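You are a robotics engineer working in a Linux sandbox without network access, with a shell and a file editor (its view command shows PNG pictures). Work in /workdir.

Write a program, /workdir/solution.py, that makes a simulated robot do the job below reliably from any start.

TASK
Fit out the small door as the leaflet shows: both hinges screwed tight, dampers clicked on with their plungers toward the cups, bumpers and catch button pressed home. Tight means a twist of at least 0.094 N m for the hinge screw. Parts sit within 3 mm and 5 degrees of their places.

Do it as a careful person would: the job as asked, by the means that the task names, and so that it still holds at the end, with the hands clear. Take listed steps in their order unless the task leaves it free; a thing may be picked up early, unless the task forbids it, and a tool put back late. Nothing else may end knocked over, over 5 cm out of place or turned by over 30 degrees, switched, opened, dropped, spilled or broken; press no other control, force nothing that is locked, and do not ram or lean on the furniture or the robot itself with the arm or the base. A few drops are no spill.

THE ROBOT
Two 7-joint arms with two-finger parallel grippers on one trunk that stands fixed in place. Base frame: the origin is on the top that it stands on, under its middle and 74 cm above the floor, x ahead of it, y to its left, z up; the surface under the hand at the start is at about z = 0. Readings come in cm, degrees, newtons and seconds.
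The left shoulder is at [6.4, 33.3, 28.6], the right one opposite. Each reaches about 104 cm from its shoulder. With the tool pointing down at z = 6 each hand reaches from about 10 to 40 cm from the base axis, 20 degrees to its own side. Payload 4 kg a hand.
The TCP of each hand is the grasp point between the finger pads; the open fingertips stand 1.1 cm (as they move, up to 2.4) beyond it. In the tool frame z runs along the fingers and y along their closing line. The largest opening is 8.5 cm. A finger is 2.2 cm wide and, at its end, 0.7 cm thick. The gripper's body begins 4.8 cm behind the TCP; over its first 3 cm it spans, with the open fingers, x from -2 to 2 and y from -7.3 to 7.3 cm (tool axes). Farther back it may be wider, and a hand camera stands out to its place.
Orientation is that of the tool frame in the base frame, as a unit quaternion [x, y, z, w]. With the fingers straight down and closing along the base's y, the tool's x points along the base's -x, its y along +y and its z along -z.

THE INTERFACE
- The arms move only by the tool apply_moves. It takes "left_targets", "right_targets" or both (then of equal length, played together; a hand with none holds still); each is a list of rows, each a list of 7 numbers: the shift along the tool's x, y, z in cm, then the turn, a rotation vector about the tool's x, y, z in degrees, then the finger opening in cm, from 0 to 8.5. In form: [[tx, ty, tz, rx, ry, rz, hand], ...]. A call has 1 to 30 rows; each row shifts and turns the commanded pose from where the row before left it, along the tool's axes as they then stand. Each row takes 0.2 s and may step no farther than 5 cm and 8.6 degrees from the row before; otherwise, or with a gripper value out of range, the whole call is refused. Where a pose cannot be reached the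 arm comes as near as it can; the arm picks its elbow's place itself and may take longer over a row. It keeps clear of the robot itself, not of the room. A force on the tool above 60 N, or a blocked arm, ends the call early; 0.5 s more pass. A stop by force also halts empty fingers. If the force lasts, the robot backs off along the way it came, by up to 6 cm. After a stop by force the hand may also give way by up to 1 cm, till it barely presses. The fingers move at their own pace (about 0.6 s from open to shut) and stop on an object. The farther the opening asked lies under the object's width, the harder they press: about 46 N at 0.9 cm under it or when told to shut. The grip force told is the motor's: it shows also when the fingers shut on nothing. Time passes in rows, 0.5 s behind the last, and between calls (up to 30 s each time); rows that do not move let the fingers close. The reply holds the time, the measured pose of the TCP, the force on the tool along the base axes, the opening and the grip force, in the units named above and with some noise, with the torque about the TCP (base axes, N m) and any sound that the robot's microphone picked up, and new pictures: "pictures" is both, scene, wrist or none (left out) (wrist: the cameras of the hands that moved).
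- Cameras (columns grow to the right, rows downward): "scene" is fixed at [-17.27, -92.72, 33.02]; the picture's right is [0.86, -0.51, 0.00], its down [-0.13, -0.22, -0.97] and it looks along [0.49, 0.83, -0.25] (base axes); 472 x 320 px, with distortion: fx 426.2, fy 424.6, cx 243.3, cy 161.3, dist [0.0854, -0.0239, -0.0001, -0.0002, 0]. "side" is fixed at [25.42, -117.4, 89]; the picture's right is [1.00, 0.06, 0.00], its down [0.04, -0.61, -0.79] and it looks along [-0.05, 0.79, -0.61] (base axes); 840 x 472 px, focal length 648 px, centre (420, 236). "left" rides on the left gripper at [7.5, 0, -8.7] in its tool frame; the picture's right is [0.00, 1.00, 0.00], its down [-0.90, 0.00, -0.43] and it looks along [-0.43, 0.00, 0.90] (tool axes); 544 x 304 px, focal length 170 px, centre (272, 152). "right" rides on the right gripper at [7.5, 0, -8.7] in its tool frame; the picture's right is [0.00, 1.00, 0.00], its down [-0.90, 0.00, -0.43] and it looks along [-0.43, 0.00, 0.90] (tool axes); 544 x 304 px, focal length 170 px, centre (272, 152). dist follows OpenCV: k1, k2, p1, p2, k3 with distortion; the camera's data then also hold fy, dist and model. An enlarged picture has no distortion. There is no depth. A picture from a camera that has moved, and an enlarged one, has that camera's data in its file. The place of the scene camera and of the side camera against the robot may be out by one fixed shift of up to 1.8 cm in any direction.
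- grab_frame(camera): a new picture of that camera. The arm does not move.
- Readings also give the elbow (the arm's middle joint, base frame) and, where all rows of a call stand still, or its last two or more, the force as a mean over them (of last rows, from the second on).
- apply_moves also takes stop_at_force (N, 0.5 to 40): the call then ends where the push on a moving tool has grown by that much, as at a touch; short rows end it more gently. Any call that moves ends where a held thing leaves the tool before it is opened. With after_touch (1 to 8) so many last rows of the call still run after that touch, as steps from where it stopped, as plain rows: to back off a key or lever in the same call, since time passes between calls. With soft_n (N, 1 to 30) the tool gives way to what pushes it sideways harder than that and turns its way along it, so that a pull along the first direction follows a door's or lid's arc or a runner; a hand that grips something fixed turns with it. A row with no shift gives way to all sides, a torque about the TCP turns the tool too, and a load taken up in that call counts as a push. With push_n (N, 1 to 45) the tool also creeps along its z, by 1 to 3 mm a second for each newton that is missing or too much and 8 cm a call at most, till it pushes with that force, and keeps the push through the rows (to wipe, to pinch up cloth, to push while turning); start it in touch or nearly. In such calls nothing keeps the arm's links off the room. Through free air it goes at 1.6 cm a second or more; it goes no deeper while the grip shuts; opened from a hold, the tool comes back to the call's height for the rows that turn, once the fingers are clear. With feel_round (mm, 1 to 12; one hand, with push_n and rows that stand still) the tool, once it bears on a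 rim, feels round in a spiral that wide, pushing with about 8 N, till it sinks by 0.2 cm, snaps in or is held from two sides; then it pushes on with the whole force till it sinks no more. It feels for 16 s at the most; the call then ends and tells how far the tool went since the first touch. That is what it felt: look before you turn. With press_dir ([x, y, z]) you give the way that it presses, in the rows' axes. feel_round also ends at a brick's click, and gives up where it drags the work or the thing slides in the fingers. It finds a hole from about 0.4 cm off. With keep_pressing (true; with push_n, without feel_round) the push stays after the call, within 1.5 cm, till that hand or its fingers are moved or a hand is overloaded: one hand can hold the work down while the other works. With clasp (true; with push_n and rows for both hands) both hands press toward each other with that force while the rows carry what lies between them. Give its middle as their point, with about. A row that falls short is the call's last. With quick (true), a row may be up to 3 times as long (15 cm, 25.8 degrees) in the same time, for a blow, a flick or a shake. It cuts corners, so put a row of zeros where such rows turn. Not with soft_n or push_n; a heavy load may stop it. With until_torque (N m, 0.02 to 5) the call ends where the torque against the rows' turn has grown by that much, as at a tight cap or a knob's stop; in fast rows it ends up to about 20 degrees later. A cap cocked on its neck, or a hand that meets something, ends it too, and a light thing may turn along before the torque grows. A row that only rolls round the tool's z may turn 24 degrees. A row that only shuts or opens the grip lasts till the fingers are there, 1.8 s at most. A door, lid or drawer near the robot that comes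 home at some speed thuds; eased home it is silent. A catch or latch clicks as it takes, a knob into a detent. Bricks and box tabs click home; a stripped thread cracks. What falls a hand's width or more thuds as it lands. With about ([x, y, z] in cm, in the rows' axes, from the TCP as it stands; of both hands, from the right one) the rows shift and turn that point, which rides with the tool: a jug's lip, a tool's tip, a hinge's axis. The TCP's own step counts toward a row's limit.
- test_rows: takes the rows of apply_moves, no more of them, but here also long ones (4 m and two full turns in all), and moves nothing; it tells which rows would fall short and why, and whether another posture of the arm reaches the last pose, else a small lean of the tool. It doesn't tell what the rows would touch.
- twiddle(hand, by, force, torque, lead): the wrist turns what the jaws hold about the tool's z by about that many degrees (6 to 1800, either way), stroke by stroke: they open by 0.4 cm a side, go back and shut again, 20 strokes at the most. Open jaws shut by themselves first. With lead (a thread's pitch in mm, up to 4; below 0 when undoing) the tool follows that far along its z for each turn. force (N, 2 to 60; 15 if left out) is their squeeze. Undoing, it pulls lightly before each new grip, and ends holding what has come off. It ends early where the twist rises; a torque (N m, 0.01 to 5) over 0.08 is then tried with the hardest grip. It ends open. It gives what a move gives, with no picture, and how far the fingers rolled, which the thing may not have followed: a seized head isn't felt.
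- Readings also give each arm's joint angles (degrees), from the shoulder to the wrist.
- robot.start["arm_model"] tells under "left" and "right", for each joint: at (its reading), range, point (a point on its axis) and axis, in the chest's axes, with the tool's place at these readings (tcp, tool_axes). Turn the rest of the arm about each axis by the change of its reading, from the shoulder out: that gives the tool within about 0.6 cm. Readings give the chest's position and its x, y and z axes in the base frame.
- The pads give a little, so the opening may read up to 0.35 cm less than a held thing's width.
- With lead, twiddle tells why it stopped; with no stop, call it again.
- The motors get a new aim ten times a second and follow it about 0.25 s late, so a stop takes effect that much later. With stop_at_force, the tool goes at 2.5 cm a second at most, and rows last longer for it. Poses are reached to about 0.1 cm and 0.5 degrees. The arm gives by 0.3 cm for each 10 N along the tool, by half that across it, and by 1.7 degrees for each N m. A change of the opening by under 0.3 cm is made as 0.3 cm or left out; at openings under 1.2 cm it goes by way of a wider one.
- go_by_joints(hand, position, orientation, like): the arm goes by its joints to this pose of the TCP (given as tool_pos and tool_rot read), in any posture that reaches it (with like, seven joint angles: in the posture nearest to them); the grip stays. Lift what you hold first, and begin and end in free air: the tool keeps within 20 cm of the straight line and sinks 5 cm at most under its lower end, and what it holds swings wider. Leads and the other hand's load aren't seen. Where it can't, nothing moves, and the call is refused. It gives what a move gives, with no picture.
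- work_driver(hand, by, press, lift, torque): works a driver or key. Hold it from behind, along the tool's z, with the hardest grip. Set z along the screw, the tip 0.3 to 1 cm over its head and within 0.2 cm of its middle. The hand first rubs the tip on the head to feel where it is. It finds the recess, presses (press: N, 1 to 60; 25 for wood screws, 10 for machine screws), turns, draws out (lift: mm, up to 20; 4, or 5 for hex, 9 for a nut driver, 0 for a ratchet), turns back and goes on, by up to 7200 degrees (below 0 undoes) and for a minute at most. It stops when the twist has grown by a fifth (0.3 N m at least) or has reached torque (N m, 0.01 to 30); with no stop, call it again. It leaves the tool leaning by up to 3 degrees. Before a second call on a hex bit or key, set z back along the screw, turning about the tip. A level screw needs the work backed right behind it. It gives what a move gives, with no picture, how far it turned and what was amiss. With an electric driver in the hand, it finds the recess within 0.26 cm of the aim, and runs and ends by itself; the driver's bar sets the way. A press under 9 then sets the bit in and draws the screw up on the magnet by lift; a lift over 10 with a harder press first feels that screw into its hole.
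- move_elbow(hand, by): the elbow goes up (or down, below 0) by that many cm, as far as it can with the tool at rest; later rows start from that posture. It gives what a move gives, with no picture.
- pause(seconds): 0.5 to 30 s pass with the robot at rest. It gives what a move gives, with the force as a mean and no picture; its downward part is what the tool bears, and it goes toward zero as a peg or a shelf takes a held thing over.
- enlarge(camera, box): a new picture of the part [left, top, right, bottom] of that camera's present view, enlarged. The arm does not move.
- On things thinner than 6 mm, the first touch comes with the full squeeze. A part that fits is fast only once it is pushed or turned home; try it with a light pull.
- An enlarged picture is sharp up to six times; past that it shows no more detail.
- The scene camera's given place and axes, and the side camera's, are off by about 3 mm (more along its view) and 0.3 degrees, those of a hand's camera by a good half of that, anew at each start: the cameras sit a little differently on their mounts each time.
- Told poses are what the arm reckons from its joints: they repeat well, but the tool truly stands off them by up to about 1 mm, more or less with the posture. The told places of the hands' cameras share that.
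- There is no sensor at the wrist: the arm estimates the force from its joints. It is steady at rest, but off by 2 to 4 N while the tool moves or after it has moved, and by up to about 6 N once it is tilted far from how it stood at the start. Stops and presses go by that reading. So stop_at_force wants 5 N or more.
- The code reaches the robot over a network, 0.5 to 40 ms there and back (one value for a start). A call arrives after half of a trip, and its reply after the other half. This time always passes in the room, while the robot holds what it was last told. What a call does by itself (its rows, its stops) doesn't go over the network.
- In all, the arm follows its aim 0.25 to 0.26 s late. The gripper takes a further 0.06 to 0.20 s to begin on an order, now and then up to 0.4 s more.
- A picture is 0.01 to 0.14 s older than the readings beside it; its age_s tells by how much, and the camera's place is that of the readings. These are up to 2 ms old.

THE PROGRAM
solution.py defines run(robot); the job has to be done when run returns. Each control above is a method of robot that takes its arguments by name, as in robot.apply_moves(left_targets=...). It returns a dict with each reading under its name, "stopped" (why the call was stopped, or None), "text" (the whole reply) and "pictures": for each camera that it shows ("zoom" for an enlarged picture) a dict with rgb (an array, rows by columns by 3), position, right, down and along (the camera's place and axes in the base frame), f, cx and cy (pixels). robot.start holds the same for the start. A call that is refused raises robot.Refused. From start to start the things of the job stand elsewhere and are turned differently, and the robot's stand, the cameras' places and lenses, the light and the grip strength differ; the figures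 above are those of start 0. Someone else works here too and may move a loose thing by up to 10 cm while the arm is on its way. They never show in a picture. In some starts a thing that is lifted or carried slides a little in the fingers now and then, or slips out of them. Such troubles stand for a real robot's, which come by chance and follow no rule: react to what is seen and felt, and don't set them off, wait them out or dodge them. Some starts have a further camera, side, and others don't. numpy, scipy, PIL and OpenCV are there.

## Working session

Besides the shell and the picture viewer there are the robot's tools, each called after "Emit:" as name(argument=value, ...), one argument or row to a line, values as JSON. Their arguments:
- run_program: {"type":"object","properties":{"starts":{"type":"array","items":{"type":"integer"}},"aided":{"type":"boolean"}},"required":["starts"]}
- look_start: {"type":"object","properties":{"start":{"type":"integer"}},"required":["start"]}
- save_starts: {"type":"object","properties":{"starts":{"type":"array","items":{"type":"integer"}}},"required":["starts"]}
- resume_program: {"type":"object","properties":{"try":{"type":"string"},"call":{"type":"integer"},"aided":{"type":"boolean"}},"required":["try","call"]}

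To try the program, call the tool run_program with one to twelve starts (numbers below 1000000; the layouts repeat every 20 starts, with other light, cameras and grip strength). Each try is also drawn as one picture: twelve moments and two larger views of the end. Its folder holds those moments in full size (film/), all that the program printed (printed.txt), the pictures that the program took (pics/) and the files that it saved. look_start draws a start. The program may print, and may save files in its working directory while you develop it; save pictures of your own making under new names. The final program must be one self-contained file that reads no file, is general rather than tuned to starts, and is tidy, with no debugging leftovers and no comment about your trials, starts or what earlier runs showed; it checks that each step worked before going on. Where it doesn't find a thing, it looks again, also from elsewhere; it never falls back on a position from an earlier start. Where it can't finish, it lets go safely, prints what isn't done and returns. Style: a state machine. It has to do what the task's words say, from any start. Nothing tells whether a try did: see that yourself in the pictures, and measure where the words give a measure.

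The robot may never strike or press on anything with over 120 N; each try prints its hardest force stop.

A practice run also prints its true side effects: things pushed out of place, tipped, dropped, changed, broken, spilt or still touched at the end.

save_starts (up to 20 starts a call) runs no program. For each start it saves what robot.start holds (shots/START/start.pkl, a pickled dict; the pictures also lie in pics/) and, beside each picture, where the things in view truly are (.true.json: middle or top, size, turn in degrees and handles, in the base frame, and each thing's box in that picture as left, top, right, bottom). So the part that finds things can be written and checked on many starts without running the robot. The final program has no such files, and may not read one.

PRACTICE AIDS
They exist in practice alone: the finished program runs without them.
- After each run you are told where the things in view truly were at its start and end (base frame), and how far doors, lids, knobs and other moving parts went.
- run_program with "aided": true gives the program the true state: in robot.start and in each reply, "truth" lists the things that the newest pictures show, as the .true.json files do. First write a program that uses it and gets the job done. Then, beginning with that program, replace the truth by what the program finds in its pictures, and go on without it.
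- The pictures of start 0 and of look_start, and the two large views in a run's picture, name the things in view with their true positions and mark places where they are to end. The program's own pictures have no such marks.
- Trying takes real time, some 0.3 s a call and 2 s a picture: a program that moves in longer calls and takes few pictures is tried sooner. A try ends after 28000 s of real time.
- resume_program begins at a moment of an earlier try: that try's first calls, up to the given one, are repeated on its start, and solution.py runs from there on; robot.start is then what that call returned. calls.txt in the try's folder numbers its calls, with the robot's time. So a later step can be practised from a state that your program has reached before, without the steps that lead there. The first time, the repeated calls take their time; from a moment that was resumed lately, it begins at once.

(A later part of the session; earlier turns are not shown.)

```bash
cd /workdir; cat src/b_arm.py src/j_track.py src/j_survey.py
```

```text
# ----------------------------------------------------------------------------- arms

class Kinematics:
    """The joints of one arm, to foresee what it can reach and which way its wrist must roll."""

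    def __init__(self, model, chest):
        self.rest = np.array(model["at"])
        self.high = np.max(model["range"], axis=1)
        self.points = chest.at(model["point"])
        self.axes = np.array([unit(chest.rot @ a) for a in model["axis"]])
        axes = Rotation.from_matrix(np.array(model["tool_axes"]).T).as_matrix()
        self.tool = chest @ Pose(model["tcp"], axes)
        self.shoulder = np.r_[self.points[0, :2], self.points[1, 2]]
        self.wrist_length = np.linalg.norm(self.points[5] - self.tool.pos)
        self.senses = np.where(np.arange(7) % 2, 1.0, -np.sign(self.axes[0, 2]))
        self.upper_arm, self.forearm = np.linalg.norm(np.diff(self.points[[1, 3, 5]], axis=0), axis=1)

    def forward(self, joints):
        """The tool's pose and the Jacobian (cm and degrees, per degree)."""
        rot, shift = np.eye(3), np.zeros(3)
        points, axes = np.empty((7, 3)), np.empty((7, 3))
        for i in range(7):
            points[i], axes[i] = rot @ self.points[i] + shift, rot @ self.axes[i]
            rot = rot @ turn(self.axes[i], joints[i] - self.rest[i])
            shift = points[i] - rot @ self.points[i]
        tool = Pose(shift, rot) @ self.tool
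        return tool, np.vstack([np.radians(np.cross(axes, tool.pos - points)).T, axes.T])

    def follow(self, joints, poses):
        """The joints after tracking poses with the least motion, and the least room to a limit;
        that is negative where the tool is left behind."""
        joints, room = np.array(joints, float), np.inf
        for pose in poses:
            for _ in range(2):
                tool, jac = self.forward(joints)
                error = np.r_[pose.pos - tool.pos, to_vector(pose.rot @ tool.rot.T)]
                free = np.ones(7, bool)
                for _ in range(2):
                    step = (jac * free).T @ np.linalg.solve((jac * free) @ jac.T + 1e-3 * np.eye(6), error)
                    free &= (np.abs(joints + step) < self.high - 2.0) | (joints * step < 0.0)
                joints += free * step * min(1.0, 40.0 / (np.abs(step).max() + 1e-9))
            behind = np.linalg.norm(jac @ (free * step) - error) > 0.4
            room = min(room, np.min(self.high - np.abs(joints)), 25.0 - np.abs(step).max(), -1.0 if behind else np.inf)
        return joints, room

    def posture(self, poses):
        """The joints (with the wrist plain, and flipped over), the wrists and the elbows
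        that take the tool to some poses with the elbow raised."""
        pos, rot = np.array([pose.pos for pose in poses]), np.array([pose.rot for pose in poses])
        wrist = pos - self.wrist_length * rot[:, :, 2]
        length, way = np.linalg.norm(wrist - self.shoulder, axis=1), unit(wrist - self.shoulder)
        side = unit(np.cross(UP, way))
        along = (self.upper_arm ** 2 - self.forearm ** 2 + length ** 2) / (2.0 * length)
        out = np.sqrt(np.maximum(self.upper_arm ** 2 - along ** 2, 0.0))
        elbow = self.shoulder + along[:, None] * way + out[:, None] * np.cross(way, side)
        upper, fore = unit(elbow - self.shoulder), unit(wrist - elbow)
        pivot = unit(np.cross(fore, rot[:, :, 2]))
        pivot *= np.sign(np.sum(pivot * side, axis=1))[:, None]

        def angle(a, b, axis):
            return np.degrees(np.arctan2(np.sum(np.cross(a, b) * axis, axis=1), np.sum(a * b, axis=1)))

        joints = [angle(side, np.array([0.0, 1.0, 0.0]), UP), angle(UP, upper, side), 0.0 * length,
                  angle(upper, fore, side), angle(side, pivot, fore), angle(fore, rot[:, :, 2], pivot),
                  angle(-pivot, rot[:, :, 1], rot[:, :, 2])]
        plain = np.column_stack(joints) * self.senses
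        return np.array([plain, wrap(plain * (1, 1, 1, 1, 1, -1, 1) + (0, 0, 0, 0, 180, 0, 180))]), wrist, elbow

    @staticmethod
    def easy(joints):
        return np.all(np.abs(joints) < (150.0, 120.0, 90.0, 141.5, 163.0, 110.0, 163.0), axis=-1) & (joints[..., 3] > 25.0)

    def comfortable(self, joints):
        """Whether the wrist's joints have room left for fine work."""
        return np.all(np.abs(joints[4:]) < self.high[4:] - (8.0, 4.0, 8.0))

    def reaches(self, poses):
        """Which poses are within easy reach."""
        joints, wrist, _ = self.posture(poses)
        return self.easy(joints).any(0) & (np.linalg.norm((wrist - self.shoulder)[:, :2], axis=1) > 16.0)

    def lead(self, joints, a, b, loose):
        """The poses from a to b with the wrist rolling the way that its limit allows,
        and the joints at their end; None where there is no such way."""
        wanted = 0.0 if loose else max(0.0, min(3.0, np.min(self.high - np.abs(joints)) - 1.0))
        for extra in (0, -1, 1):
            poses = between(a, b, extra)
            if len(poses) < 50:
                end, room = self.follow(joints, poses)
                if room > wanted:
                    return poses, end
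        return None


class Arm:
    """One arm with its newest readings and the pose that it was last told to take."""

    def __init__(self, robot, name):
        self.robot, self.name = robot, name
        start = robot.start
        chest = Pose(start["chest position"], np.array(start["chest axes"]).T)
        self.kin = Kinematics(start["arm_model"][name], chest)
        self.reply = start
        self.opening = 8.5
        self.goal, self.free_moves = self.pose, 5
        self.touch = None       # where it was last held up
        self.idle = self.force  # what it read in free air before that
        self.snapped = False    # whether it has snapped something home

    def reading(self, key):
        return np.array(self.reply[f"{self.name}_{key}"], float)

    @property
    def pose(self):
        return Pose(self.reading("tool_pos"), Rotation.from_quat(self.reading("tool_rot")).as_matrix())

    @property
    def gap(self):
        return float(self.reading("finger_gap"))

    @property
    def force(self):
        return self.reading("ft_force")

    @property
    def joints(self):
        return self.reading("joint angles")

    def take(self, reply):
        """Takes the reply of a call that left the commanded pose unknown."""
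        self.reply = reply
        self.goal, self.free_moves = self.pose, 0
        return reply

    def off(self, pose):
        """How far the tool is from a pose, as distance and angle."""
        step = self.pose.inverse() @ pose
        return np.linalg.norm(step.pos), np.linalg.norm(to_vector(step.rot))

    def rows(self, poses):
        rows, last = [], self.goal
        for pose in poses:
            step = last.inverse() @ pose
            rows.append([*map(float, step.pos), *map(float, to_vector(step.rot)), self.opening])
            last = pose
        return rows

    def play(self, poses, **options):
        """Moves through poses; tells whether the last one was reached unhindered."""
        for first in range(0, len(poses), 30):
            part = poses[first:first + 30]
            self.reply = self.robot.apply_moves(**{f"{self.name}_targets": self.rows(part)}, **options)
            self.snapped |= "snap" in self.reply["text"].lower()
            distance, angle = self.off(part[-1])
            if self.reply["stopped"] or "push_n" in options or distance > 0.8 or angle > 3.0:
                self.take(self.reply)
                return False
            self.goal = part[-1]
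        return True

    def line(self, pose, stride=4.0, **options):
        return self.play(between(self.goal, pose, 0, stride), **options)

    def fly(self, poses, **options):
        """A move in free air. The joints stick a little, so only the mean error is taken out."""
        if not self.play(poses, **options):
            return False
        self.free_moves += 1
        error = self.goal.inverse() @ self.pose
        share = 1.0 / min(self.free_moves + 1, 8)
        self.goal = self.goal @ Pose(share * error.pos, from_vector(share * to_vector(error.rot)))
        return True

    def feel(self, pose, beyond, way=-UP, firm=0.26, step=0.15):
        """Goes along a way in small steps, to a pose and so far beyond it, till something holds
        the tool up. Tells how far short of the pose that was, or None where nothing did."""
        self.goal = self.goal.shifted(0.6 * (self.pose.pos - self.goal.pos))
        ahead, self.idle = (pose.pos - self.goal.pos) @ way, self.force
        for left in np.linspace(ahead, -beyond, int(np.ceil((ahead + beyond) / step - 0.1)) + 1)[1:]:
            error = self.pose.pos - self.goal.pos
            if left > 0.0 and error @ way > -0.14:
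                self.goal = self.goal.shifted(0.5 * (error - way * (error @ way)))
            moved = self.play([pose.shifted(-left * way)])
            lag = (self.goal.pos - self.pose.pos) @ way
            if not moved or lag + 0.02 * (self.idle - self.force) @ way > firm:
                self.touch = self.pose
                self.play([self.goal.shifted(-(lag + 0.02) * way)])
                return (pose.pos - self.touch.pos) @ way
        return None

    def tug(self):
        """Pulls up lightly, and tells whether something holds the tool down."""
        self.play([self.goal.raised(self.pose.pos[2] + 0.23 - self.goal.pos[2])])
        return self.goal.pos[2] - self.pose.pos[2] + 0.02 * (self.idle - self.force)[2] > 0.17

    def press(self, forces):
        """Presses straight down with one force after another until something snaps home, and eases off."""
        down = (-UP @ self.goal.rot).tolist()
        for force in forces:
            if not self.snapped:
                self.hold_still(8, push_n=force, press_dir=down)
        self.hold_still(8, push_n=5.0, press_dir=down)

    def hold_still(self, count=1, **options):
        return self.play([self.goal] * count, **options)

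    def rest(self, seconds=0.5):
        self.reply = self.robot.pause(seconds=seconds)

    def grip(self, opening):
        self.opening = float(opening)
        self.hold_still()
        return self.gap

    def rehearse(self, poses):
        """What the robot says when it is asked to follow poses."""
        some = [poses[round(k)] for k in np.linspace(0, len(poses) - 1, min(len(poses), 30))]
        return self.robot.test_rows(**{f"{self.name}_targets": self.rows(some)})["text"]

    def raise_elbow(self):
        """Takes the elbow up again where it has sunk to one side."""
        sunk = self.kin.posture([self.goal])[2][0, 2] - self.reading("elbow")[2]
        if sunk > 1.5:
            self.take(self.robot.move_elbow(hand=self.name, by=float(sunk)))

    def swing_to(self, pose, joints):
        """Goes to a pose by the joints; tells whether it could."""
        try:
            self.reply = self.robot.go_by_joints(
                hand=self.name, position=pose.pos.tolist(), like=joints.tolist(),
                orientation=Rotation.from_matrix(pose.rot).as_quat().tolist())
        except self.robot.Refused:
            return False
        self.take(self.reply)
        return self.off(pose)[0] < 1.0

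    def swing_in_stages(self, pose, joints):
        """The same in short stages, with the arm drawn up high while the wrist turns and flips over."""
        now = self.joints
        bend, new_bend = 25.0 * np.sign([now[5], joints[5]])
        wrists = now[4:], (now[4], bend, now[6]), (joints[4], bend, joints[6]), (joints[4], new_bend, joints[6]), joints[4:]
        marks = [now] + [np.r_[25.0, -20.0, 0.0, 115.0, wrist] for wrist in wrists] + [joints]
        stages = [stage for a, b in zip(marks, marks[1:]) for stage in np.linspace(a, b, 2 + int(np.abs(b - a).max() / 55.0))[1:]]
        return all(self.swing_to(self.kin.forward(stage)[0], stage) for stage in stages[:-1]) and self.swing_to(pose, joints)


# ----------------------------------------------------------------------------- keeping track of loose things

LARGE_STOCK = {"hinge": 2, "damper": 2}
SMALL_STOCK = {SCREW.name: 4, BUMPER.name: 2, BUTTON.name: 1}


class Finder(Bench):
    """Finds the loose things, and finds them again when they are not where they were."""

    def known(self, name):
        return [thing for thing in self.room.loose if thing.name == name]

    def count(self, name):
        """How many things of a kind are fitted, in a hand or known to lie somewhere."""
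        things = self.room.loose + [hand.held for hand in self.hands if hand.held]
        return sum(thing.name == name for thing in things) + len(self.room.named(f"fitted {name}"))

    def lacking(self, stock):
        """The names of the things of a stock that are not accounted for."""
        return [name for name, number in stock.items() for _ in range(number - self.count(name))]

    def under(self, point):
        return np.r_[point[:2], ground_at(point, self.room.grounds)]

    def closer(self, point, distance, margin, lean, unlike=None):
        """A close view of a point by whichever hand can get one."""
        hand = self.nearest_hand(point)
        return (hand.look_at(point, distance, margin, lean, unlike)
                or hand.other.look_at(point, distance, margin, lean, unlike))

    def inspect(self, point, stock):
        """Takes note of the thing of a stock that rests near a point, if there is one."""
        distance, margin = (24.0, 6.5) if stock is LARGE_STOCK else (21.0, 2.6)
        first = self.closer(point + 0.4 * UP, distance, margin, 10.0)
        if first is None:
            return
        views = list(filter(None, (first, self.closer(point + 0.4 * UP, distance, margin, 45.0, first))))
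        if stock is LARGE_STOCK:
            thing = identify_large(views, point, self.room)
        else:
            thing = identify_small(views, point, self.room, self.lacking(stock))
        if thing:
            self.room.loose[:] = [other for other in self.room.loose if np.linalg.norm(other.pose.pos - thing.pose.pos) > 0.7]
            self.room.loose.append(thing)

    def strays(self, view, middle, stock):
        """The points in a view where an unknown thing of a stock may rest, the likeliest first."""
        room, scale = self.room, view.scale(middle)
        least, usual, most = (1.5, 12.0, 80.0) if stock is LARGE_STOCK else (0.2, 1.3, 7.0)
        found = blobs(view, unlike_ground(view, scale, room.grounds, room.fittings + room.loose), scale, room.grounds)
        found.sort(key=lambda blob: 0.03 * np.linalg.norm(blob[0] - middle) - min(1.0, blob[1] / usual))
        return [point for point, area in found if least < area < most and np.linalg.norm(point - middle) < 20.0]

    def sweep(self, place, stock, blanks):
        """Looks down on a place and inspects what shows there; what has twice been a blank is left out."""
        view, earlier = self.nearest_hand(place).look_at(place, 35.0, 17.0, density=16.0), len(blanks)

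        def fresh(point):
            repeats = [k for k, blank in enumerate(blanks) if np.linalg.norm(point - blank) < 1.0]
            return len(repeats) < 2 and all(k < earlier for k in repeats)

        while view and (lacking := len(self.lacking(stock))):
            point = next(filter(fresh, self.strays(view, place, stock)), None)
            if point is None:
                return
            self.inspect(point, stock)
            if len(self.lacking(stock)) >= lacking:
                blanks.append(point)

    def find(self, stock, near):
        """Looks for what is lacking of a stock, first round a place and then all over the table.
        Where one kind is too many, one of that kind may have been mistaken."""
        places = [self.under(near + (x, y, 0.0)) for x in range(-48, 49, 12) for y in range(-112, 113, 14)]
        places = [place for place in places if 6.0 < place[0] < 54.0 and abs(place[1] + 6.0) < 60.0]
        places.sort(key=lambda place: -np.linalg.norm(place - near))
        blanks, checked = [], []
        while self.lacking(stock):
            doubtful = [thing for thing in self.room.loose
                        if thing.name in stock and self.count(thing.name) > stock[thing.name] and thing not in checked]
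            if doubtful:
                self.room.forget(doubtful[-1])
                self.inspect(self.under(doubtful[-1].middle), stock)
                checked += self.room.loose[-1:]
            elif places:
                self.sweep(places.pop(), stock, blanks)
            else:
                raise Failed(f"not found: {', '.join(self.lacking(stock))}")

    def find_door_again(self, hand):
        door = self.things["door"].pose
        known = [body for body in self.room.fittings if body not in self.room.named("fitted")]
        for lean in (0.0, 20.0):
            view = hand.look_at(door.pos, 42.0, 26.0, lean, density=10.0)
            pose = view and fit_door(view, door, known)
            if pose:
                return self.place_door(pose)
        raise Failed("the door is not to be found")


# ----------------------------------------------------------------------------- surveying the table

class Bench:
    """The two hands and the room, and the ways of finding things in it."""

    def __init__(self, robot):
        self.robot = robot
        self.left, self.right = self.hands = Hand(robot, "left"), Hand(robot, "right")
        self.left.other, self.right.other = self.right, self.left
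        self.room = self.left.room = self.right.room = Room([hand.kin.shoulder for hand in self.hands])
        self.things = self.room.things

    def use(self, hand):
        """Gets the other hand out of this one's way."""
        hand.other.park()
        return hand

    def nearest_hand(self, point):
        return self.left if point[1] > -5.0 else self.right

    def overviews(self, near, density, hand=None):
        """Yields wide views from above, those nearest to a place first, each with its middle."""
        places = [np.array([x, y, 0.0]) for x in (26.0, 35.0) for y in (-48.0, -28.0, -8.0, 8.0, 28.0, 48.0)]
        for place in sorted(places, key=lambda place: np.linalg.norm(place[:2] - near[:2])):
            viewer = self.use(hand or self.nearest_hand(place))
            if viewer.travel(Pose(place + (1.0, 0.0, 32.0), aim(180.0))):
                yield viewer.look(place + corners(span(20.0), span(22.0), (0.0,)), 0.0, density), place

    def scan(self, what, near, density, finder):
        """Looks from one place after another until the finder finds something."""
        for view, place in self.overviews(np.array(near), density):
            found = finder(view, place)
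            if found is not None:
                return found
        raise Failed(f"{what} not found")

    def place_door(self, door):
        """Takes note of where the door is, and of what is fitted to it."""
        if "door" in self.things:
            change = door @ self.things["door"].pose.inverse()
            for body in self.room.named("door", "fitted"):
                body.pose = change @ body.pose
        else:
            self.things["door"] = Body(DOOR, door)

    def find_door(self):
        def finder(view, place):
            door = match_door(find_holes(view, DOOR_TOP, place, 32.0))
            return door and (door, view)

        middle, found = np.array([34.0, -2.0, 0.0]), None
        if self.use(self.left).travel(Pose(middle + (-2.0, 0.0, 36.0), aim(-90.0, -8.0))):
            found = finder(self.left.look(middle + corners(span(29.0), span(26.0), (0.0,)), 0.0, 10.0), middle)
        door, view = found or self.scan("the door", middle, 13.0, finder)
        self.place_door(door)
        return view

    def calibrate(self, hand):
        """Finds the mount and the colour cast of a hand's camera from the door."""
        door, views = self.things["door"].pose, []
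        outward = heading(door.pos - self.use(hand).kin.shoulder)
        for yaw, pitch in ((60.0, 0.0), (140.0, -25.0), (220.0, 20.0), (300.0, -10.0)):
            stations = [Eye.station(door.pos, distance, aim(outward + yaw, share * pitch), 16.0)
                        for share, distance in ((1.0, 38.0), (0.6, 38.0), (1.0, 42.0), (0.3, 42.0), (0.0, 44.0))]
            if any(hand.kin.reaches([s])[0] and hand.spare([s])[0] > 1.0 and hand.travel(s) for s in stations):
                views.append(hand.look(door.at(DOOR_HOLES), 1.0, 13.0))
        hand.eye.mount, door, miss = calibrate(views, door)
        if miss > 0.06:
            raise Failed(f"the {hand.name} camera's views of the door disagree")
        hand.eye.white = views[0].white + whiteness(views[0], door)
        self.place_door(Pose(np.r_[door.pos[:2], DOOR_TOP], door.rot))

    def find_drivers(self):
        def finder(view, place):
            driver = find_driver(view, DRIVER, DRIVER_TOP, green, place, 28.0)
            other = find_driver(view, HAND_DRIVER, HAND_DRIVER_TOP, orange, place, 28.0)
            return driver and other and (driver, other, view)

        driver, other, view = self.scan("the screwdrivers", (35.0, -28.0), 8.0, finder)
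        block = find_block([view], driver, other)
        self.things["driver"] = Driver(Pose(driver.pos, block.rot))
        self.things["hand driver"] = Body(HAND_DRIVER_ZONE, Pose(other.pos, block.rot))
        self.things["block"] = Body(BLOCK, block)

    def find_board(self, name, solid, near):
        self.things.pop(name, None)
        known = list(self.things.values())
        pose = self.scan(f"the {name}", near, 15.0, lambda view, place: find_board(view, solid, place, 28.0, known))
        self.things[name] = Body(solid, pose)

    def survey(self):
        """Finds the things that stand on the table, and calibrates both cameras."""
        for hand in self.hands:
            hand.line(Pose(np.r_[hand.goal.pos[:2], max(31.0, hand.goal.pos[2])], hand.goal.rot))
        self.things["unknown"] = Body(UNKNOWN, Pose(np.zeros(3)))
        view = self.find_door()
        self.left.eye.white = view.white + whiteness(view, self.things["door"].pose)
        door = [self.things["door"]]
        leaflet = find_leaflet(view.balanced(self.left.eye.white), (50.0, 0.0), 40.0, door)
        leaflet = leaflet or self.scan("the leaflet", (35.0, 0.0), 8.0, lambda v, place: find_leaflet(v, place, 45.0, door))
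        self.things["leaflet"] = Body(LEAFLET_ZONE, leaflet)
        self.find_drivers()
        del self.things["unknown"]
        self.calibrate(self.right)
        self.calibrate(self.left)
        self.find_board("hinge board", HINGE_BOARD, (35.0, 28.0))
        self.find_drivers()
        self.find_board("screw board", SCREW_BOARD, (26.0, -28.0))
```

```bash
cd /workdir; cat src/k_handle.py src/m_job.py
```

```text
# ----------------------------------------------------------------------------- handling things

class Handler(Finder):
    """Picks things up, passes them from hand to hand and puts them down."""

    def __init__(self, robot):
        super().__init__(robot)
        self.in_vain = []       # the hands and tool poses of the tries that came to nothing

    def seatings(self, hand, grasp, seats, ground):
        """The tool poses (each with a cost) that bring a thing in a grasp to one of some seats, best first."""
        poses = [seat @ grasp.tool for seat in seats]
        spares = hand.access(poses, grasp.opening, ground)
        options = [(2.0 * max(0.0, 0.8 - spare) + hand.view_cost(hover(pose), seat.pos[None] + 0.3 * UP)
                    + 0.02 * hand.effort(hand.goal, pose), pose)
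                   for seat, pose, spare in zip(seats, poses, spares) if spare > 0.1]
        return sorted(options, key=lambda option: option[0])

    def offers(self, taker, thing, grasp, seats):
        """The most upright grasps by which a hand can take a thing over from a grasp and bring it to one of some seats."""
        for pitches in ((0,), (-15, 15), (-30, 30)):
            offers = [thing.offered(heading(side * grasp.tool.rot[:, 1]), pitch) for side in (-1, 1) for pitch in pitches]
            if offers := [offer for offer in offers if self.seatings(taker, offer, seats, DOOR_TOP)]:
                break
        return offers

    def doubt(self, hand, pose):
        """The cost of a tool pose for the tries near it that came to nothing."""
        return sum(1.0 + 4.0 * (who is hand and hand.effort(tried, pose) < 3.0)
                   for who, tried in self.in_vain if np.linalg.norm(tried.pos - pose.pos) < 2.5)

    def rated(self, thing, grasps):
        """The grasps that a hand can take (cost, hand, grasp), best first."""
        grasps = [grasp for grasp in grasps if thing.pose.at(grasp.tips)[:, 2].min() > thing.ground + 0.02]
        options, marks = [], thing.pose.at(0.8 * thing.solid.middles)
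        for hand, opening in product(self.hands, {grasp.opening for grasp in grasps}):
            some = [grasp for grasp in grasps if grasp.opening == opening]
            poses = [thing.pose @ grasp.tool for grasp in some]
            for grasp, pose, spare in zip(some, poses, hand.access(poses, opening, thing.ground, [thing])):
                if spare > TOUCHING:
                    cost = 5.0 * grasp.use + grasp.cost + 16.0 * max(0.0, 0.3 - spare) + 0.5 * max(0.0, 1.5 - spare)
                    cost += 0.03 * np.linalg.norm(lean_and_yaw(pose.rot)[0]) + 0.02 * np.linalg.norm(pose.pos - hand.kin.shoulder)
                    cost += hand.view_cost(hover(pose), marks) + 0.2 * max(0.0, -hand.side * pose.pos[1] - 22.0)
                    options.append((cost + self.doubt(hand, pose), hand, grasp))
        return sorted(options, key=lambda option: option[0])

    def ways_to_take(self, thing, seats):
        """Yields the ways (cost, hand, grasp) that bring a thing nearer to one of some seats, best first."""
        def useful(hand, grasp):
            if grasp.use == PASS:
                return self.offers(hand.other, thing, grasp, seats)
            return grasp.use == MOVE or self.seatings(hand, grasp, seats, DOOR_TOP)

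        def sift(options):
            return ((cost, hand, grasp) for cost, hand, grasp in sorted(options, key=lambda way: way[0])
                    if useful(hand, grasp) and hand.allowed([thing.pose @ grasp.tool, hover(thing.pose @ grasp.tool)]))

        options = self.rated(thing, thing.grasps())
        yield from sift(way for way in options if way[0] < 16.0)
        yield from sift([way for way in options if way[0] >= 16.0] + self.rated(thing, thing.awkward_grasps()))
        yield from sift((cost + 20.0, hand, grasp.serving(MOVE)) for cost, hand, grasp in options)

    def pick(self, hand, thing, grasp):
        """Takes a thing up."""
        self.in_vain.append((hand, thing.pose @ grasp.tool))
        self.use(hand).grip(grasp.opening)
        hand.go(hover(thing.pose @ grasp.tool).raised(thing.standoff))
        if thing.refit(hand.look(thing.pose.at(thing.solid.corners), 0.9), self.room) < thing.likeness:
            raise Lost(thing, thing.middle, "is not where it was")
        self.come_down(hand, thing, grasp)
        width = hand.grip(0.0)
        if not max(0.2, grasp.width - 0.7) < width < grasp.width + 0.6:
            hand.grip(grasp.opening)
            raise Lost(thing, thing.middle, "did not come between the fingers")
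        if isinstance(thing, Part) and abs(width - grasp.width) > 0.2:
            grasp.use, grasp.width = MOVE, width
        grasp.tool = thing.pose.inverse() @ hand.pose.shifted(hand.goal.rot[:, 1] * hand.pose.local(thing.pose.at(grasp.point))[1])
        hand.held, hand.grasp = thing, grasp
        self.room.forget(thing)
        hand.line(hand.goal.raised(thing.lift), 0.3 * thing.lift, stop_at_force=25.0)
        hand.check_load()
        self.in_vain.pop()

    def come_down(self, hand, thing, grasp):
        """Brings the open fingers round a thing. Next to a wall they come down
        a little away from it, and where they must nearly touch the ground they feel for it."""
        pose = thing.pose @ grasp.tool
        shifts = [np.zeros(3)] + [0.45 * unit(np.cross(UP, side * pose.rot[:, 1])) for side in (-1, 1)]
        shifts += [side * 0.15 * unit(pose.rot[:, 1] * (1, 1, 0)) for side in (-1, 1)]
        spares = hand.access([pose.shifted(shift) for shift in shifts], grasp.opening, thing.ground, [thing])
        aside = pose.shifted(shifts[np.argmax(spares) if 0.0 < np.max(spares) - 0.1 > spares[0] < 0.4 else 0])
        low = thing.pose.at(grasp.tips)[:, 2].min() - thing.ground < 0.15
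        if thing.standoff:
            hand.move(hover(aside), 1.0)
        hand.move(aside.raised(1.0))
        hand.move(aside.raised(0.5), 0.25)
        short = hand.feel(aside, 0.3 if low else 0.0, firm=0.26)
        if short is not None and short > 0.3:
            raise Failed(f"the fingers can't get down to the {thing.name}")
        hand.line(Pose(np.r_[pose.pos[:2], hand.goal.pos[2]], pose.rot), 0.12, stop_at_force=7.0)

    def escapes(self, thing, lengths):
        """The straight shifts of some lengths that would bring a thing more into the open, best first."""
        others = boxes_of(self.room.bodies([thing, *self.room.up_to(thing.ground)]))

        def beside(shift):
            return gaps(boxes_of([Body(thing.solid, thing.pose.shifted(shift))]), others, 2.0).min()

        def openness(shift):
            probes = thing.middle + shift + np.vstack([ring(0.0, 0.0, 0.0, 1.8, 12)[0], 3.0 * UP, 8.0 * UP])
            free = gaps(limbs(probes, probes + 0.1, 0.1), others, 6.0)
            return beside(shift) + 3.0 * np.clip(free[:-2], 0.0, 1.0).mean() + np.minimum(free[-2:], (4.0, 6.0)).sum()

        least, now = min(beside(0.0), 0.0) - 0.15, openness(0.0)
        edges = [body.pose.yaw + quarter for body in self.room.grounds + self.room.named("block") for quarter in range(0, 360, 90)]
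        shifts = [length * level(way) for way in [*edges, *range(0, 360, 15)] for length in lengths]
        shifts = [shift for shift in shifts if all(beside(share * shift) > least for share in np.linspace(0.1, 1.0, 8))
                  and ground_at(thing.middle + shift + 2.0 * unit(shift), self.room.grounds) >= thing.ground]
        shifts = [shift for shift in shifts if openness(shift) > now + 0.7]
        return sorted(shifts, key=lambda shift: 1.8 * np.linalg.norm(shift) / max(lengths) - openness(shift))

    @staticmethod
    def pushes(thing, way):
        """Yields the tool poses (cost, pose) from which the shut fingertips would push a thing along a way."""
        points, side = thing.pose.at(thing.solid.points), np.cross(UP, way)
        leans = [np.zeros(3)] + [angle * level(toward) for angle in (10.0, 20.0, 30.0, 45.0) for toward in range(0, 360, 45)]
        for quarter, lean, aside in product(range(0, 360, 90), leans, (0.0, -0.5, 0.5, -1.0, 1.0)):
            rot = rot_z(heading(way)) @ from_vector(lean) @ aim(quarter)
            tips = SHUT_TIPS @ rot.T
            pos = ((points @ way).min() - 0.4 - (tips @ way).max()) * way + (thing.ground + 0.12 - tips[:, 2].min()) * UP
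            start = Pose(pos + ((points.mean(0) - tips.mean(0)) @ side + aside) * side, rot)
            met = np.all(np.abs(start.shifted(1.6 * way).local(points) - (0.0, 0.0, 1.0)) < SHUT_TIPS.max(0) - (0.1, 0.1, 1.1), axis=1)
            if met.mean() > 0.08:
                yield 0.03 * np.linalg.norm(lean) + abs(aside), start

    def nudges(self, thing):
        """Yields the ways (hand, tool pose, shift) to push a thing more into the open, the best shift first."""
        for shift in self.escapes(thing, (2.5, 4.0, 6.0)):
            pushes, options = list(self.pushes(thing, unit(shift))), []
            for hand in self.hands:
                spares = hand.access([start for _, start in pushes], 0.0, thing.ground)
                options += [(cost + 8.0 * max(0.0, 0.5 - spare) + self.doubt(hand, start), hand, start)
                            for (cost, start), spare in zip(pushes, spares) if spare > 0.0]
            for cost, hand, start in sorted(options, key=lambda option: option[0])[:60]:
                path = [start.shifted(share * shift) for share in np.linspace(0.0, 1.0, 6)]
                if cost < 9.0 and hand.access(path, 0.0, thing.ground, [thing]).min() > 0.0 and hand.allowed(path + [hover(start)]):
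                    yield hand, start, shift

    def nudge(self, thing, hand, start, shift):
        """Pushes a thing along the ground with the shut fingertips."""
        self.in_vain.append((hand, start))
        self.use(hand).grip(0.0)
        hand.go(hover(start))
        hand.move(start.raised(1.0))
        if (hand.feel(start, 0.0) or 0.0) > 0.3:
            raise Failed(f"the fingers can't get down behind the {thing.name}")
        self.room.forget(thing)
        hand.line(hand.goal.shifted(shift), 0.3, stop_at_force=8.0)
        hand.line(hand.goal.shifted(-0.3 * unit(shift)).raised(0.1))
        hand.line(hover(hand.goal), 0.5, stop_at_force=12.0)

    def let_go(self, hand):
        """Opens the fingers and takes the hand up."""
        lift = hand.held.lift
        hand.grip(hand.grasp.opening)
        hand.held = hand.grasp = None
        hand.move(hand.goal.raised(lift))

    def set_down(self, hand, seats):
        """Puts the load down on the door's free middle, turned so that it can be taken better."""
        thing, door = hand.held.to_put_down(hand.grasp), self.things["door"].pose
        height = thing.pose.pos[2] - thing.pose.at(thing.whole.corners)[:, 2].min()
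        spots = [door.at((x, y, height)) for x, y in [(0.0, -2.0), *product((-7.0, 0.0, 7.0), (1.0, 4.0))]]
        spots = [spot for spot in spots if all(np.linalg.norm(spot - other.pose.pos) > 5.0 for other in self.room.loose)]
        rests = [Pose(spot, rot_z(yaw) @ thing.pose.rot) for spot in spots for yaw in range(0, 360, 30)]
        options = self.seatings(hand, hand.grasp, rests, DOOR_TOP)
        options.sort(key=lambda option: option[0] + 0.1 * np.linalg.norm(option[1].pos[:2] - (33.0, 0.0)))

        def laid(pose):
            twin = copy(thing)
            twin.pose, twin.ground = pose @ hand.grasp.tool.inverse(), DOOR_TOP
            return twin

        def helps(pose):
            return next(self.ways_to_take(laid(pose), seats), (99.0,))[0] < 10.0

        poses = [pose for _, pose in options[:24]]
        for pose in chain(filter(helps, poses), poses):
            if hand.travel(pose.raised(thing.lift - 0.6)):
                hand.check_load()
                hand.feel(pose, 1.0, step=0.2)
                thing = laid(pose)
                self.let_go(hand)
                return thing
        raise Stuck(f"there is no room to put the {thing.name} down")

    def meetings(self, giver, seats):
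        """Yields the ways to pass a part over, best first: the giver's pose, the taker's
        pose for a first look and for taking it, and the taker's grasp."""
        taker, offers = giver.other, self.offers(giver.other, giver.held, giver.grasp, seats)
        rots = [rot_z(yaw) @ rot_y(tilt) @ rot_z(roll) for yaw in range(0, 360, 30)
                for tilt in (35.0, 50.0, 65.0, 90.0) for roll in range(0, 360, 30)]
        rots = [rot for rot in rots if (rot @ giver.grasp.tool.rot)[2, 2] < 0.1 and rot[1, 2] * taker.side > -0.1]
        for places in (product((26.0, 33.0), (-8.0, 4.0), (11.0, 20.0)), product((33.0, 40.0), (-8.0, 4.0), (28.0, 36.0))):
            options = []
            for place, offer in product(places, offers):
                gives, takes = ([Pose(place, rot) @ grasp.tool for rot in rots] for grasp in (giver.grasp, offer))
                costs = giver.strain(gives) + taker.strain(takes) + taker.strain([take.backed(4.0) for take in takes])
                options += [(cost + 0.1 * place[2] + 0.03 * giver.effort(giver.goal, give), give, take, offer)
                            for cost, give, take in zip(costs, gives, takes) if cost < 50.0]
            for _, give, take, offer in sorted(options, key=lambda option: option[0])[:300]:
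                boxes = giver.outline([give], giver.gap, giver.load)[0]
                aside = take.backed(3.0).shifted(4.5 * take.rot[:, 1] * np.sign(take.rot[:, 1] @ give.rot[:, 2] + 1e-6))
                if (giver.spare([give, give.backed(4.0)], alone=True).min() > 1.5
                        and taker.spare([take, take.backed(4.0), aside], offer.opening, alone=True).min() > 1.5
                        and gaps(taker.outline([take.backed(3.0)], offer.opening, None)[0], boxes, 3.0).min() > 1.5):
                    yield give, aside, take, offer

    def pass_over(self, giver, seats):
        """Passes a part that is held from below to the other hand, which takes it from above."""
        taker, part = giver.other, giver.held
        for give, aside, take, offer in islice(self.meetings(giver, seats), 24):
            self.use(giver)
            taker.grip(offer.opening)
            if giver.travel(give) and taker.travel(aside):
                break
        else:
            raise Stuck("the hands find no place to meet")
        guess = giver.pose @ giver.load.pose
        views = [taker.look(guess.pos, 2.0)]
        taker.move(take.backed(3.0), 1.5)
        views.append(taker.look(guess.pos, 2.0))
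        giver.reply = taker.reply
        giver.check_load()
        seen, score = fit_offered(part, guess, views, Body(fingers(round(giver.gap, 1)), giver.pose))
        if score < FAINT:
            raise Failed(f"the {part.name} is not where the {giver.name} hand should hold it")
        take = seen @ offer.tool
        taker.move(take.backed(0.9))
        taker.feel(take, 0.0, take.rot[:, 2])
        if abs(taker.grip(0.0) - offer.width) > 0.2:
            taker.grip(offer.opening)
            taker.move(taker.goal.backed(3.0))
            raise Failed(f"the {taker.name} hand missed the {part.name}")
        giver.grip(giver.grasp.opening + 0.3)
        taker.held, taker.grasp, giver.held, giver.grasp = part, offer, None, None
        part.pose = Pose(part.pose.pos)
        giver.move(giver.goal.backed(4.0), 1.0)
        giver.park()


# ----------------------------------------------------------------------------- the state machine

class State(Enum):
    SURVEY = auto()
    RETREAT = auto()
    CHOOSE = auto()
    FIND = auto()
    SEEK = auto()
    CLEAR_AWAY = auto()
    PICK = auto()
    NUDGE = auto()
    RAKE = auto()
    SET_DOWN = auto()
    PASS_OVER = auto()
    FIT = auto()
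    PRESS = auto()
    TAKE_DRIVER = auto()
    DRIVE = auto()
    RETURN_DRIVER = auto()
    FINISH = auto()
    END = auto()


class Job(Raker):
    """Each state does one step, checks it, and tells the next state; a step that fails leads to recover."""

    PATIENCE = 16           # failures and detours for one place

    def __init__(self, robot):
        super().__init__(robot)
        places = leaflet_places()
        self.steps = [(State.FIT, place) for place in places[:6]] + [(State.DRIVE, place) for place in places[2:6]]
        self.steps += [(kind, place) for place in places[6:] for kind in (State.FIT, State.PRESS)]
        self.place = None
        self.failures = Counter()
        self.clearings = Counter()
        self.nudging = None     # the thing that is to be pushed into the open, and how
        self.raking = None      # the part that is to be raked into the open, and how
        self.missing = []       # the things that have to be seen anew, each with a point near it
        self.searches = []      # the stocks that are to be completed, each with a point to begin at

    @property
    def holder(self):
        return next((hand for hand in self.hands if hand.held), None)

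    def open_steps(self):
        return [(kind, place) for kind, place in self.steps
                if not (place.key in self.things if kind is State.FIT else place.label in self.fast)]

    def seats_for(self, thing):
        """The seats of the next place that a thing can go to."""
        places = [place for kind, place in self.open_steps() if kind is State.FIT and place.name == thing.name]
        return self.seats(places[0] if places else self.place)

    def on_survey(self):
        self.survey()
        self.searches = [(SMALL_STOCK, self.things["screw board"].pose.pos), (LARGE_STOCK, self.things["hinge board"].pose.pos)]
        return State.CHOOSE

    def on_retreat(self):
        for hand in sorted(self.hands, key=lambda hand: -hand.goal.pos[2]):
            hand.park()
        return State.CHOOSE

    def on_choose(self):
        kind, self.place = (self.open_steps() or [(State.FINISH, None)])[0]
        held = self.holder and self.holder.held
        if kind is State.FINISH or self.failures[self.place] > self.PATIENCE:
            return State.RETURN_DRIVER if isinstance(held, Driver) else State.SET_DOWN if held else State.FINISH
        kind = State.RAKE if self.raking else kind
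        if isinstance(held, Driver):
            held_well = self.holder.grasp.tool.pos[2] < -0.8
            return kind if kind in (State.DRIVE, State.RAKE) and held_well else State.RETURN_DRIVER
        if held and held.name != self.place.name:
            return State.SET_DOWN
        if held:
            return {FIT: State.FIT, PASS: State.PASS_OVER, MOVE: State.SET_DOWN}[self.holder.grasp.use]
        if self.missing:
            return State.SEEK
        if self.searches:
            return State.FIND
        if kind is not State.FIT:
            return kind if kind is State.PRESS else State.TAKE_DRIVER
        if self.clearings[self.place] < 3 and self.in_the_way(self.place):
            return State.CLEAR_AWAY
        return State.PICK if self.known(self.place.name) else State.FIND

    def on_find(self):
        stock, board = (SMALL_STOCK, "screw board") if self.place.peg else (LARGE_STOCK, "hinge board")
        self.find(*self.searches.pop() if self.searches else (stock, self.things[board].pose.pos))
        return State.CHOOSE

    def on_seek(self):
        thing, near = self.missing.pop()
        stock = LARGE_STOCK if thing.name in LARGE_STOCK else SMALL_STOCK
        self.searches.append((stock, near))
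        at_hole = self.place.peg and self.place.name == thing.name and self.place.key not in self.things
        if not (at_hole and np.linalg.norm((self.seats(self.place)[0].pos - near)[:2]) < 2.5 and self.dropped_in(self.place)):
            self.inspect(self.under(near), stock)
        return State.CHOOSE

    def take_one(self, things):
        """Picks up the thing that is easiest to take; one that lies too badly is first pushed into the open."""
        ways = [(*way, thing) for thing in things for way in islice(self.ways_to_take(thing, self.seats_for(thing)), 1)]
        cost, hand, grasp, thing = min(ways, key=lambda way: way[0], default=(99.0, None, None, things[0]))
        nudge = cost > 19.0 and thing.ground != BOARD_TOP and next(self.nudges(thing), None)
        tries = sum(np.linalg.norm(tried.pos - thing.middle) < 4.0 for _, tried in self.in_vain)
        lies_free = isinstance(thing, Part) and thing.solid is thing.whole
        if lies_free and (tries > 3 or not (ways or nudge)) and (rake := next(self.rakes(thing), None)):
            self.raking = (thing, *rake)
            return State.CHOOSE
        if nudge:
            self.nudging = (thing, *nudge)
            return State.NUDGE
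        if not ways:
            raise Lost(thing, thing.middle, "can't be grasped where it seems to be")
        self.pick(hand, thing, grasp)
        return State.CHOOSE

    def on_clear_away(self):
        self.clearings[self.place] += 1
        return self.take_one(self.in_the_way(self.place))

    def on_pick(self):
        return self.take_one(self.known(self.place.name))

    def on_nudge(self):
        thing, _, _, shift = self.nudging
        self.nudge(*self.nudging)
        self.missing.append((thing, thing.middle + shift))
        self.failures[self.place] += 1
        return State.CHOOSE

    def on_rake(self):
        (part, tips, rot), self.raking = self.raking, None
        self.room.forget(part)
        self.missing.append((part, tips[-1]))
        self.failures[self.place] += 1
        self.rake(tips, rot)
        return State.CHOOSE

    def on_set_down(self):
        thing = self.set_down(self.holder, self.seats_for(self.holder.held))
        self.missing.append((thing, thing.middle))
        self.failures[self.place] += 1
        return State.CHOOSE

    def on_pass_over(self):
        self.pass_over(self.holder, self.seats(self.place))
        return State.CHOOSE

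    def on_fit(self):
        fitters = {"hinge": self.fit_hinge, "screw": self.fit_screw, "damper": self.fit_damper}
        hand = self.holder
        fitters.get(self.place.name, self.fit_peg)(hand, self.place)
        if hand.snapped and (State.PRESS, self.place) in self.steps:
            self.fast.add(self.place.label)
        return State.CHOOSE

    def on_press(self):
        self.press_home(self.place)
        self.fast.add(self.place.label)
        return State.CHOOSE

    def on_take_driver(self):
        self.take_driver()
        return State.CHOOSE

    def on_drive(self):
        self.drive(self.place)
        self.fast.add(self.place.label)
        return State.CHOOSE

    def on_return_driver(self):
        self.return_driver()
        return State.CHOOSE

    def on_finish(self):
        for hand in self.hands:
            hand.park()
        return State.END

    def recover(self, state, trouble):
        """The state to go on from after a failure."""
        self.failures[self.place] += 1
        if self.failures[self.place] > self.PATIENCE + 3:
            return State.END
        for hand in self.hands:
            try:
                hand.check_load()
            except Lost as loss:
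                trouble = loss
        if isinstance(trouble, Lost):
            self.room.forget(trouble.thing)
            if not isinstance(trouble.thing, Driver):
                self.missing.append((trouble.thing, trouble.near))
        elif self.holder and not isinstance(self.holder.held, Driver):
            self.holder.grasp.failures += 1
            if self.holder.grasp.failures > 1:
                self.holder.grasp.use = MOVE
        if state is State.SURVEY:
            return state if self.failures[self.place] < 4 else State.END
        return State.RETREAT if isinstance(trouble, Stuck) and state is not State.RETREAT else State.CHOOSE

    def step(self, state):
        try:
            return getattr(self, f"on_{state.name.lower()}")()
        except (Failed, self.robot.Refused) as trouble:
            print(f"{state.name.lower().replace('_', ' ')}: {trouble}")
            return self.recover(state, trouble)

    def run(self, state=State.SURVEY):
        while state is not State.END:
            state = self.step(state)
        left = [place.label for _, place in self.open_steps()]
        print("Not done: " + ", ".join(dict.fromkeys(left)) if left else "The door is fitted out.")


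def run(robot):
    Job(robot).run()
```

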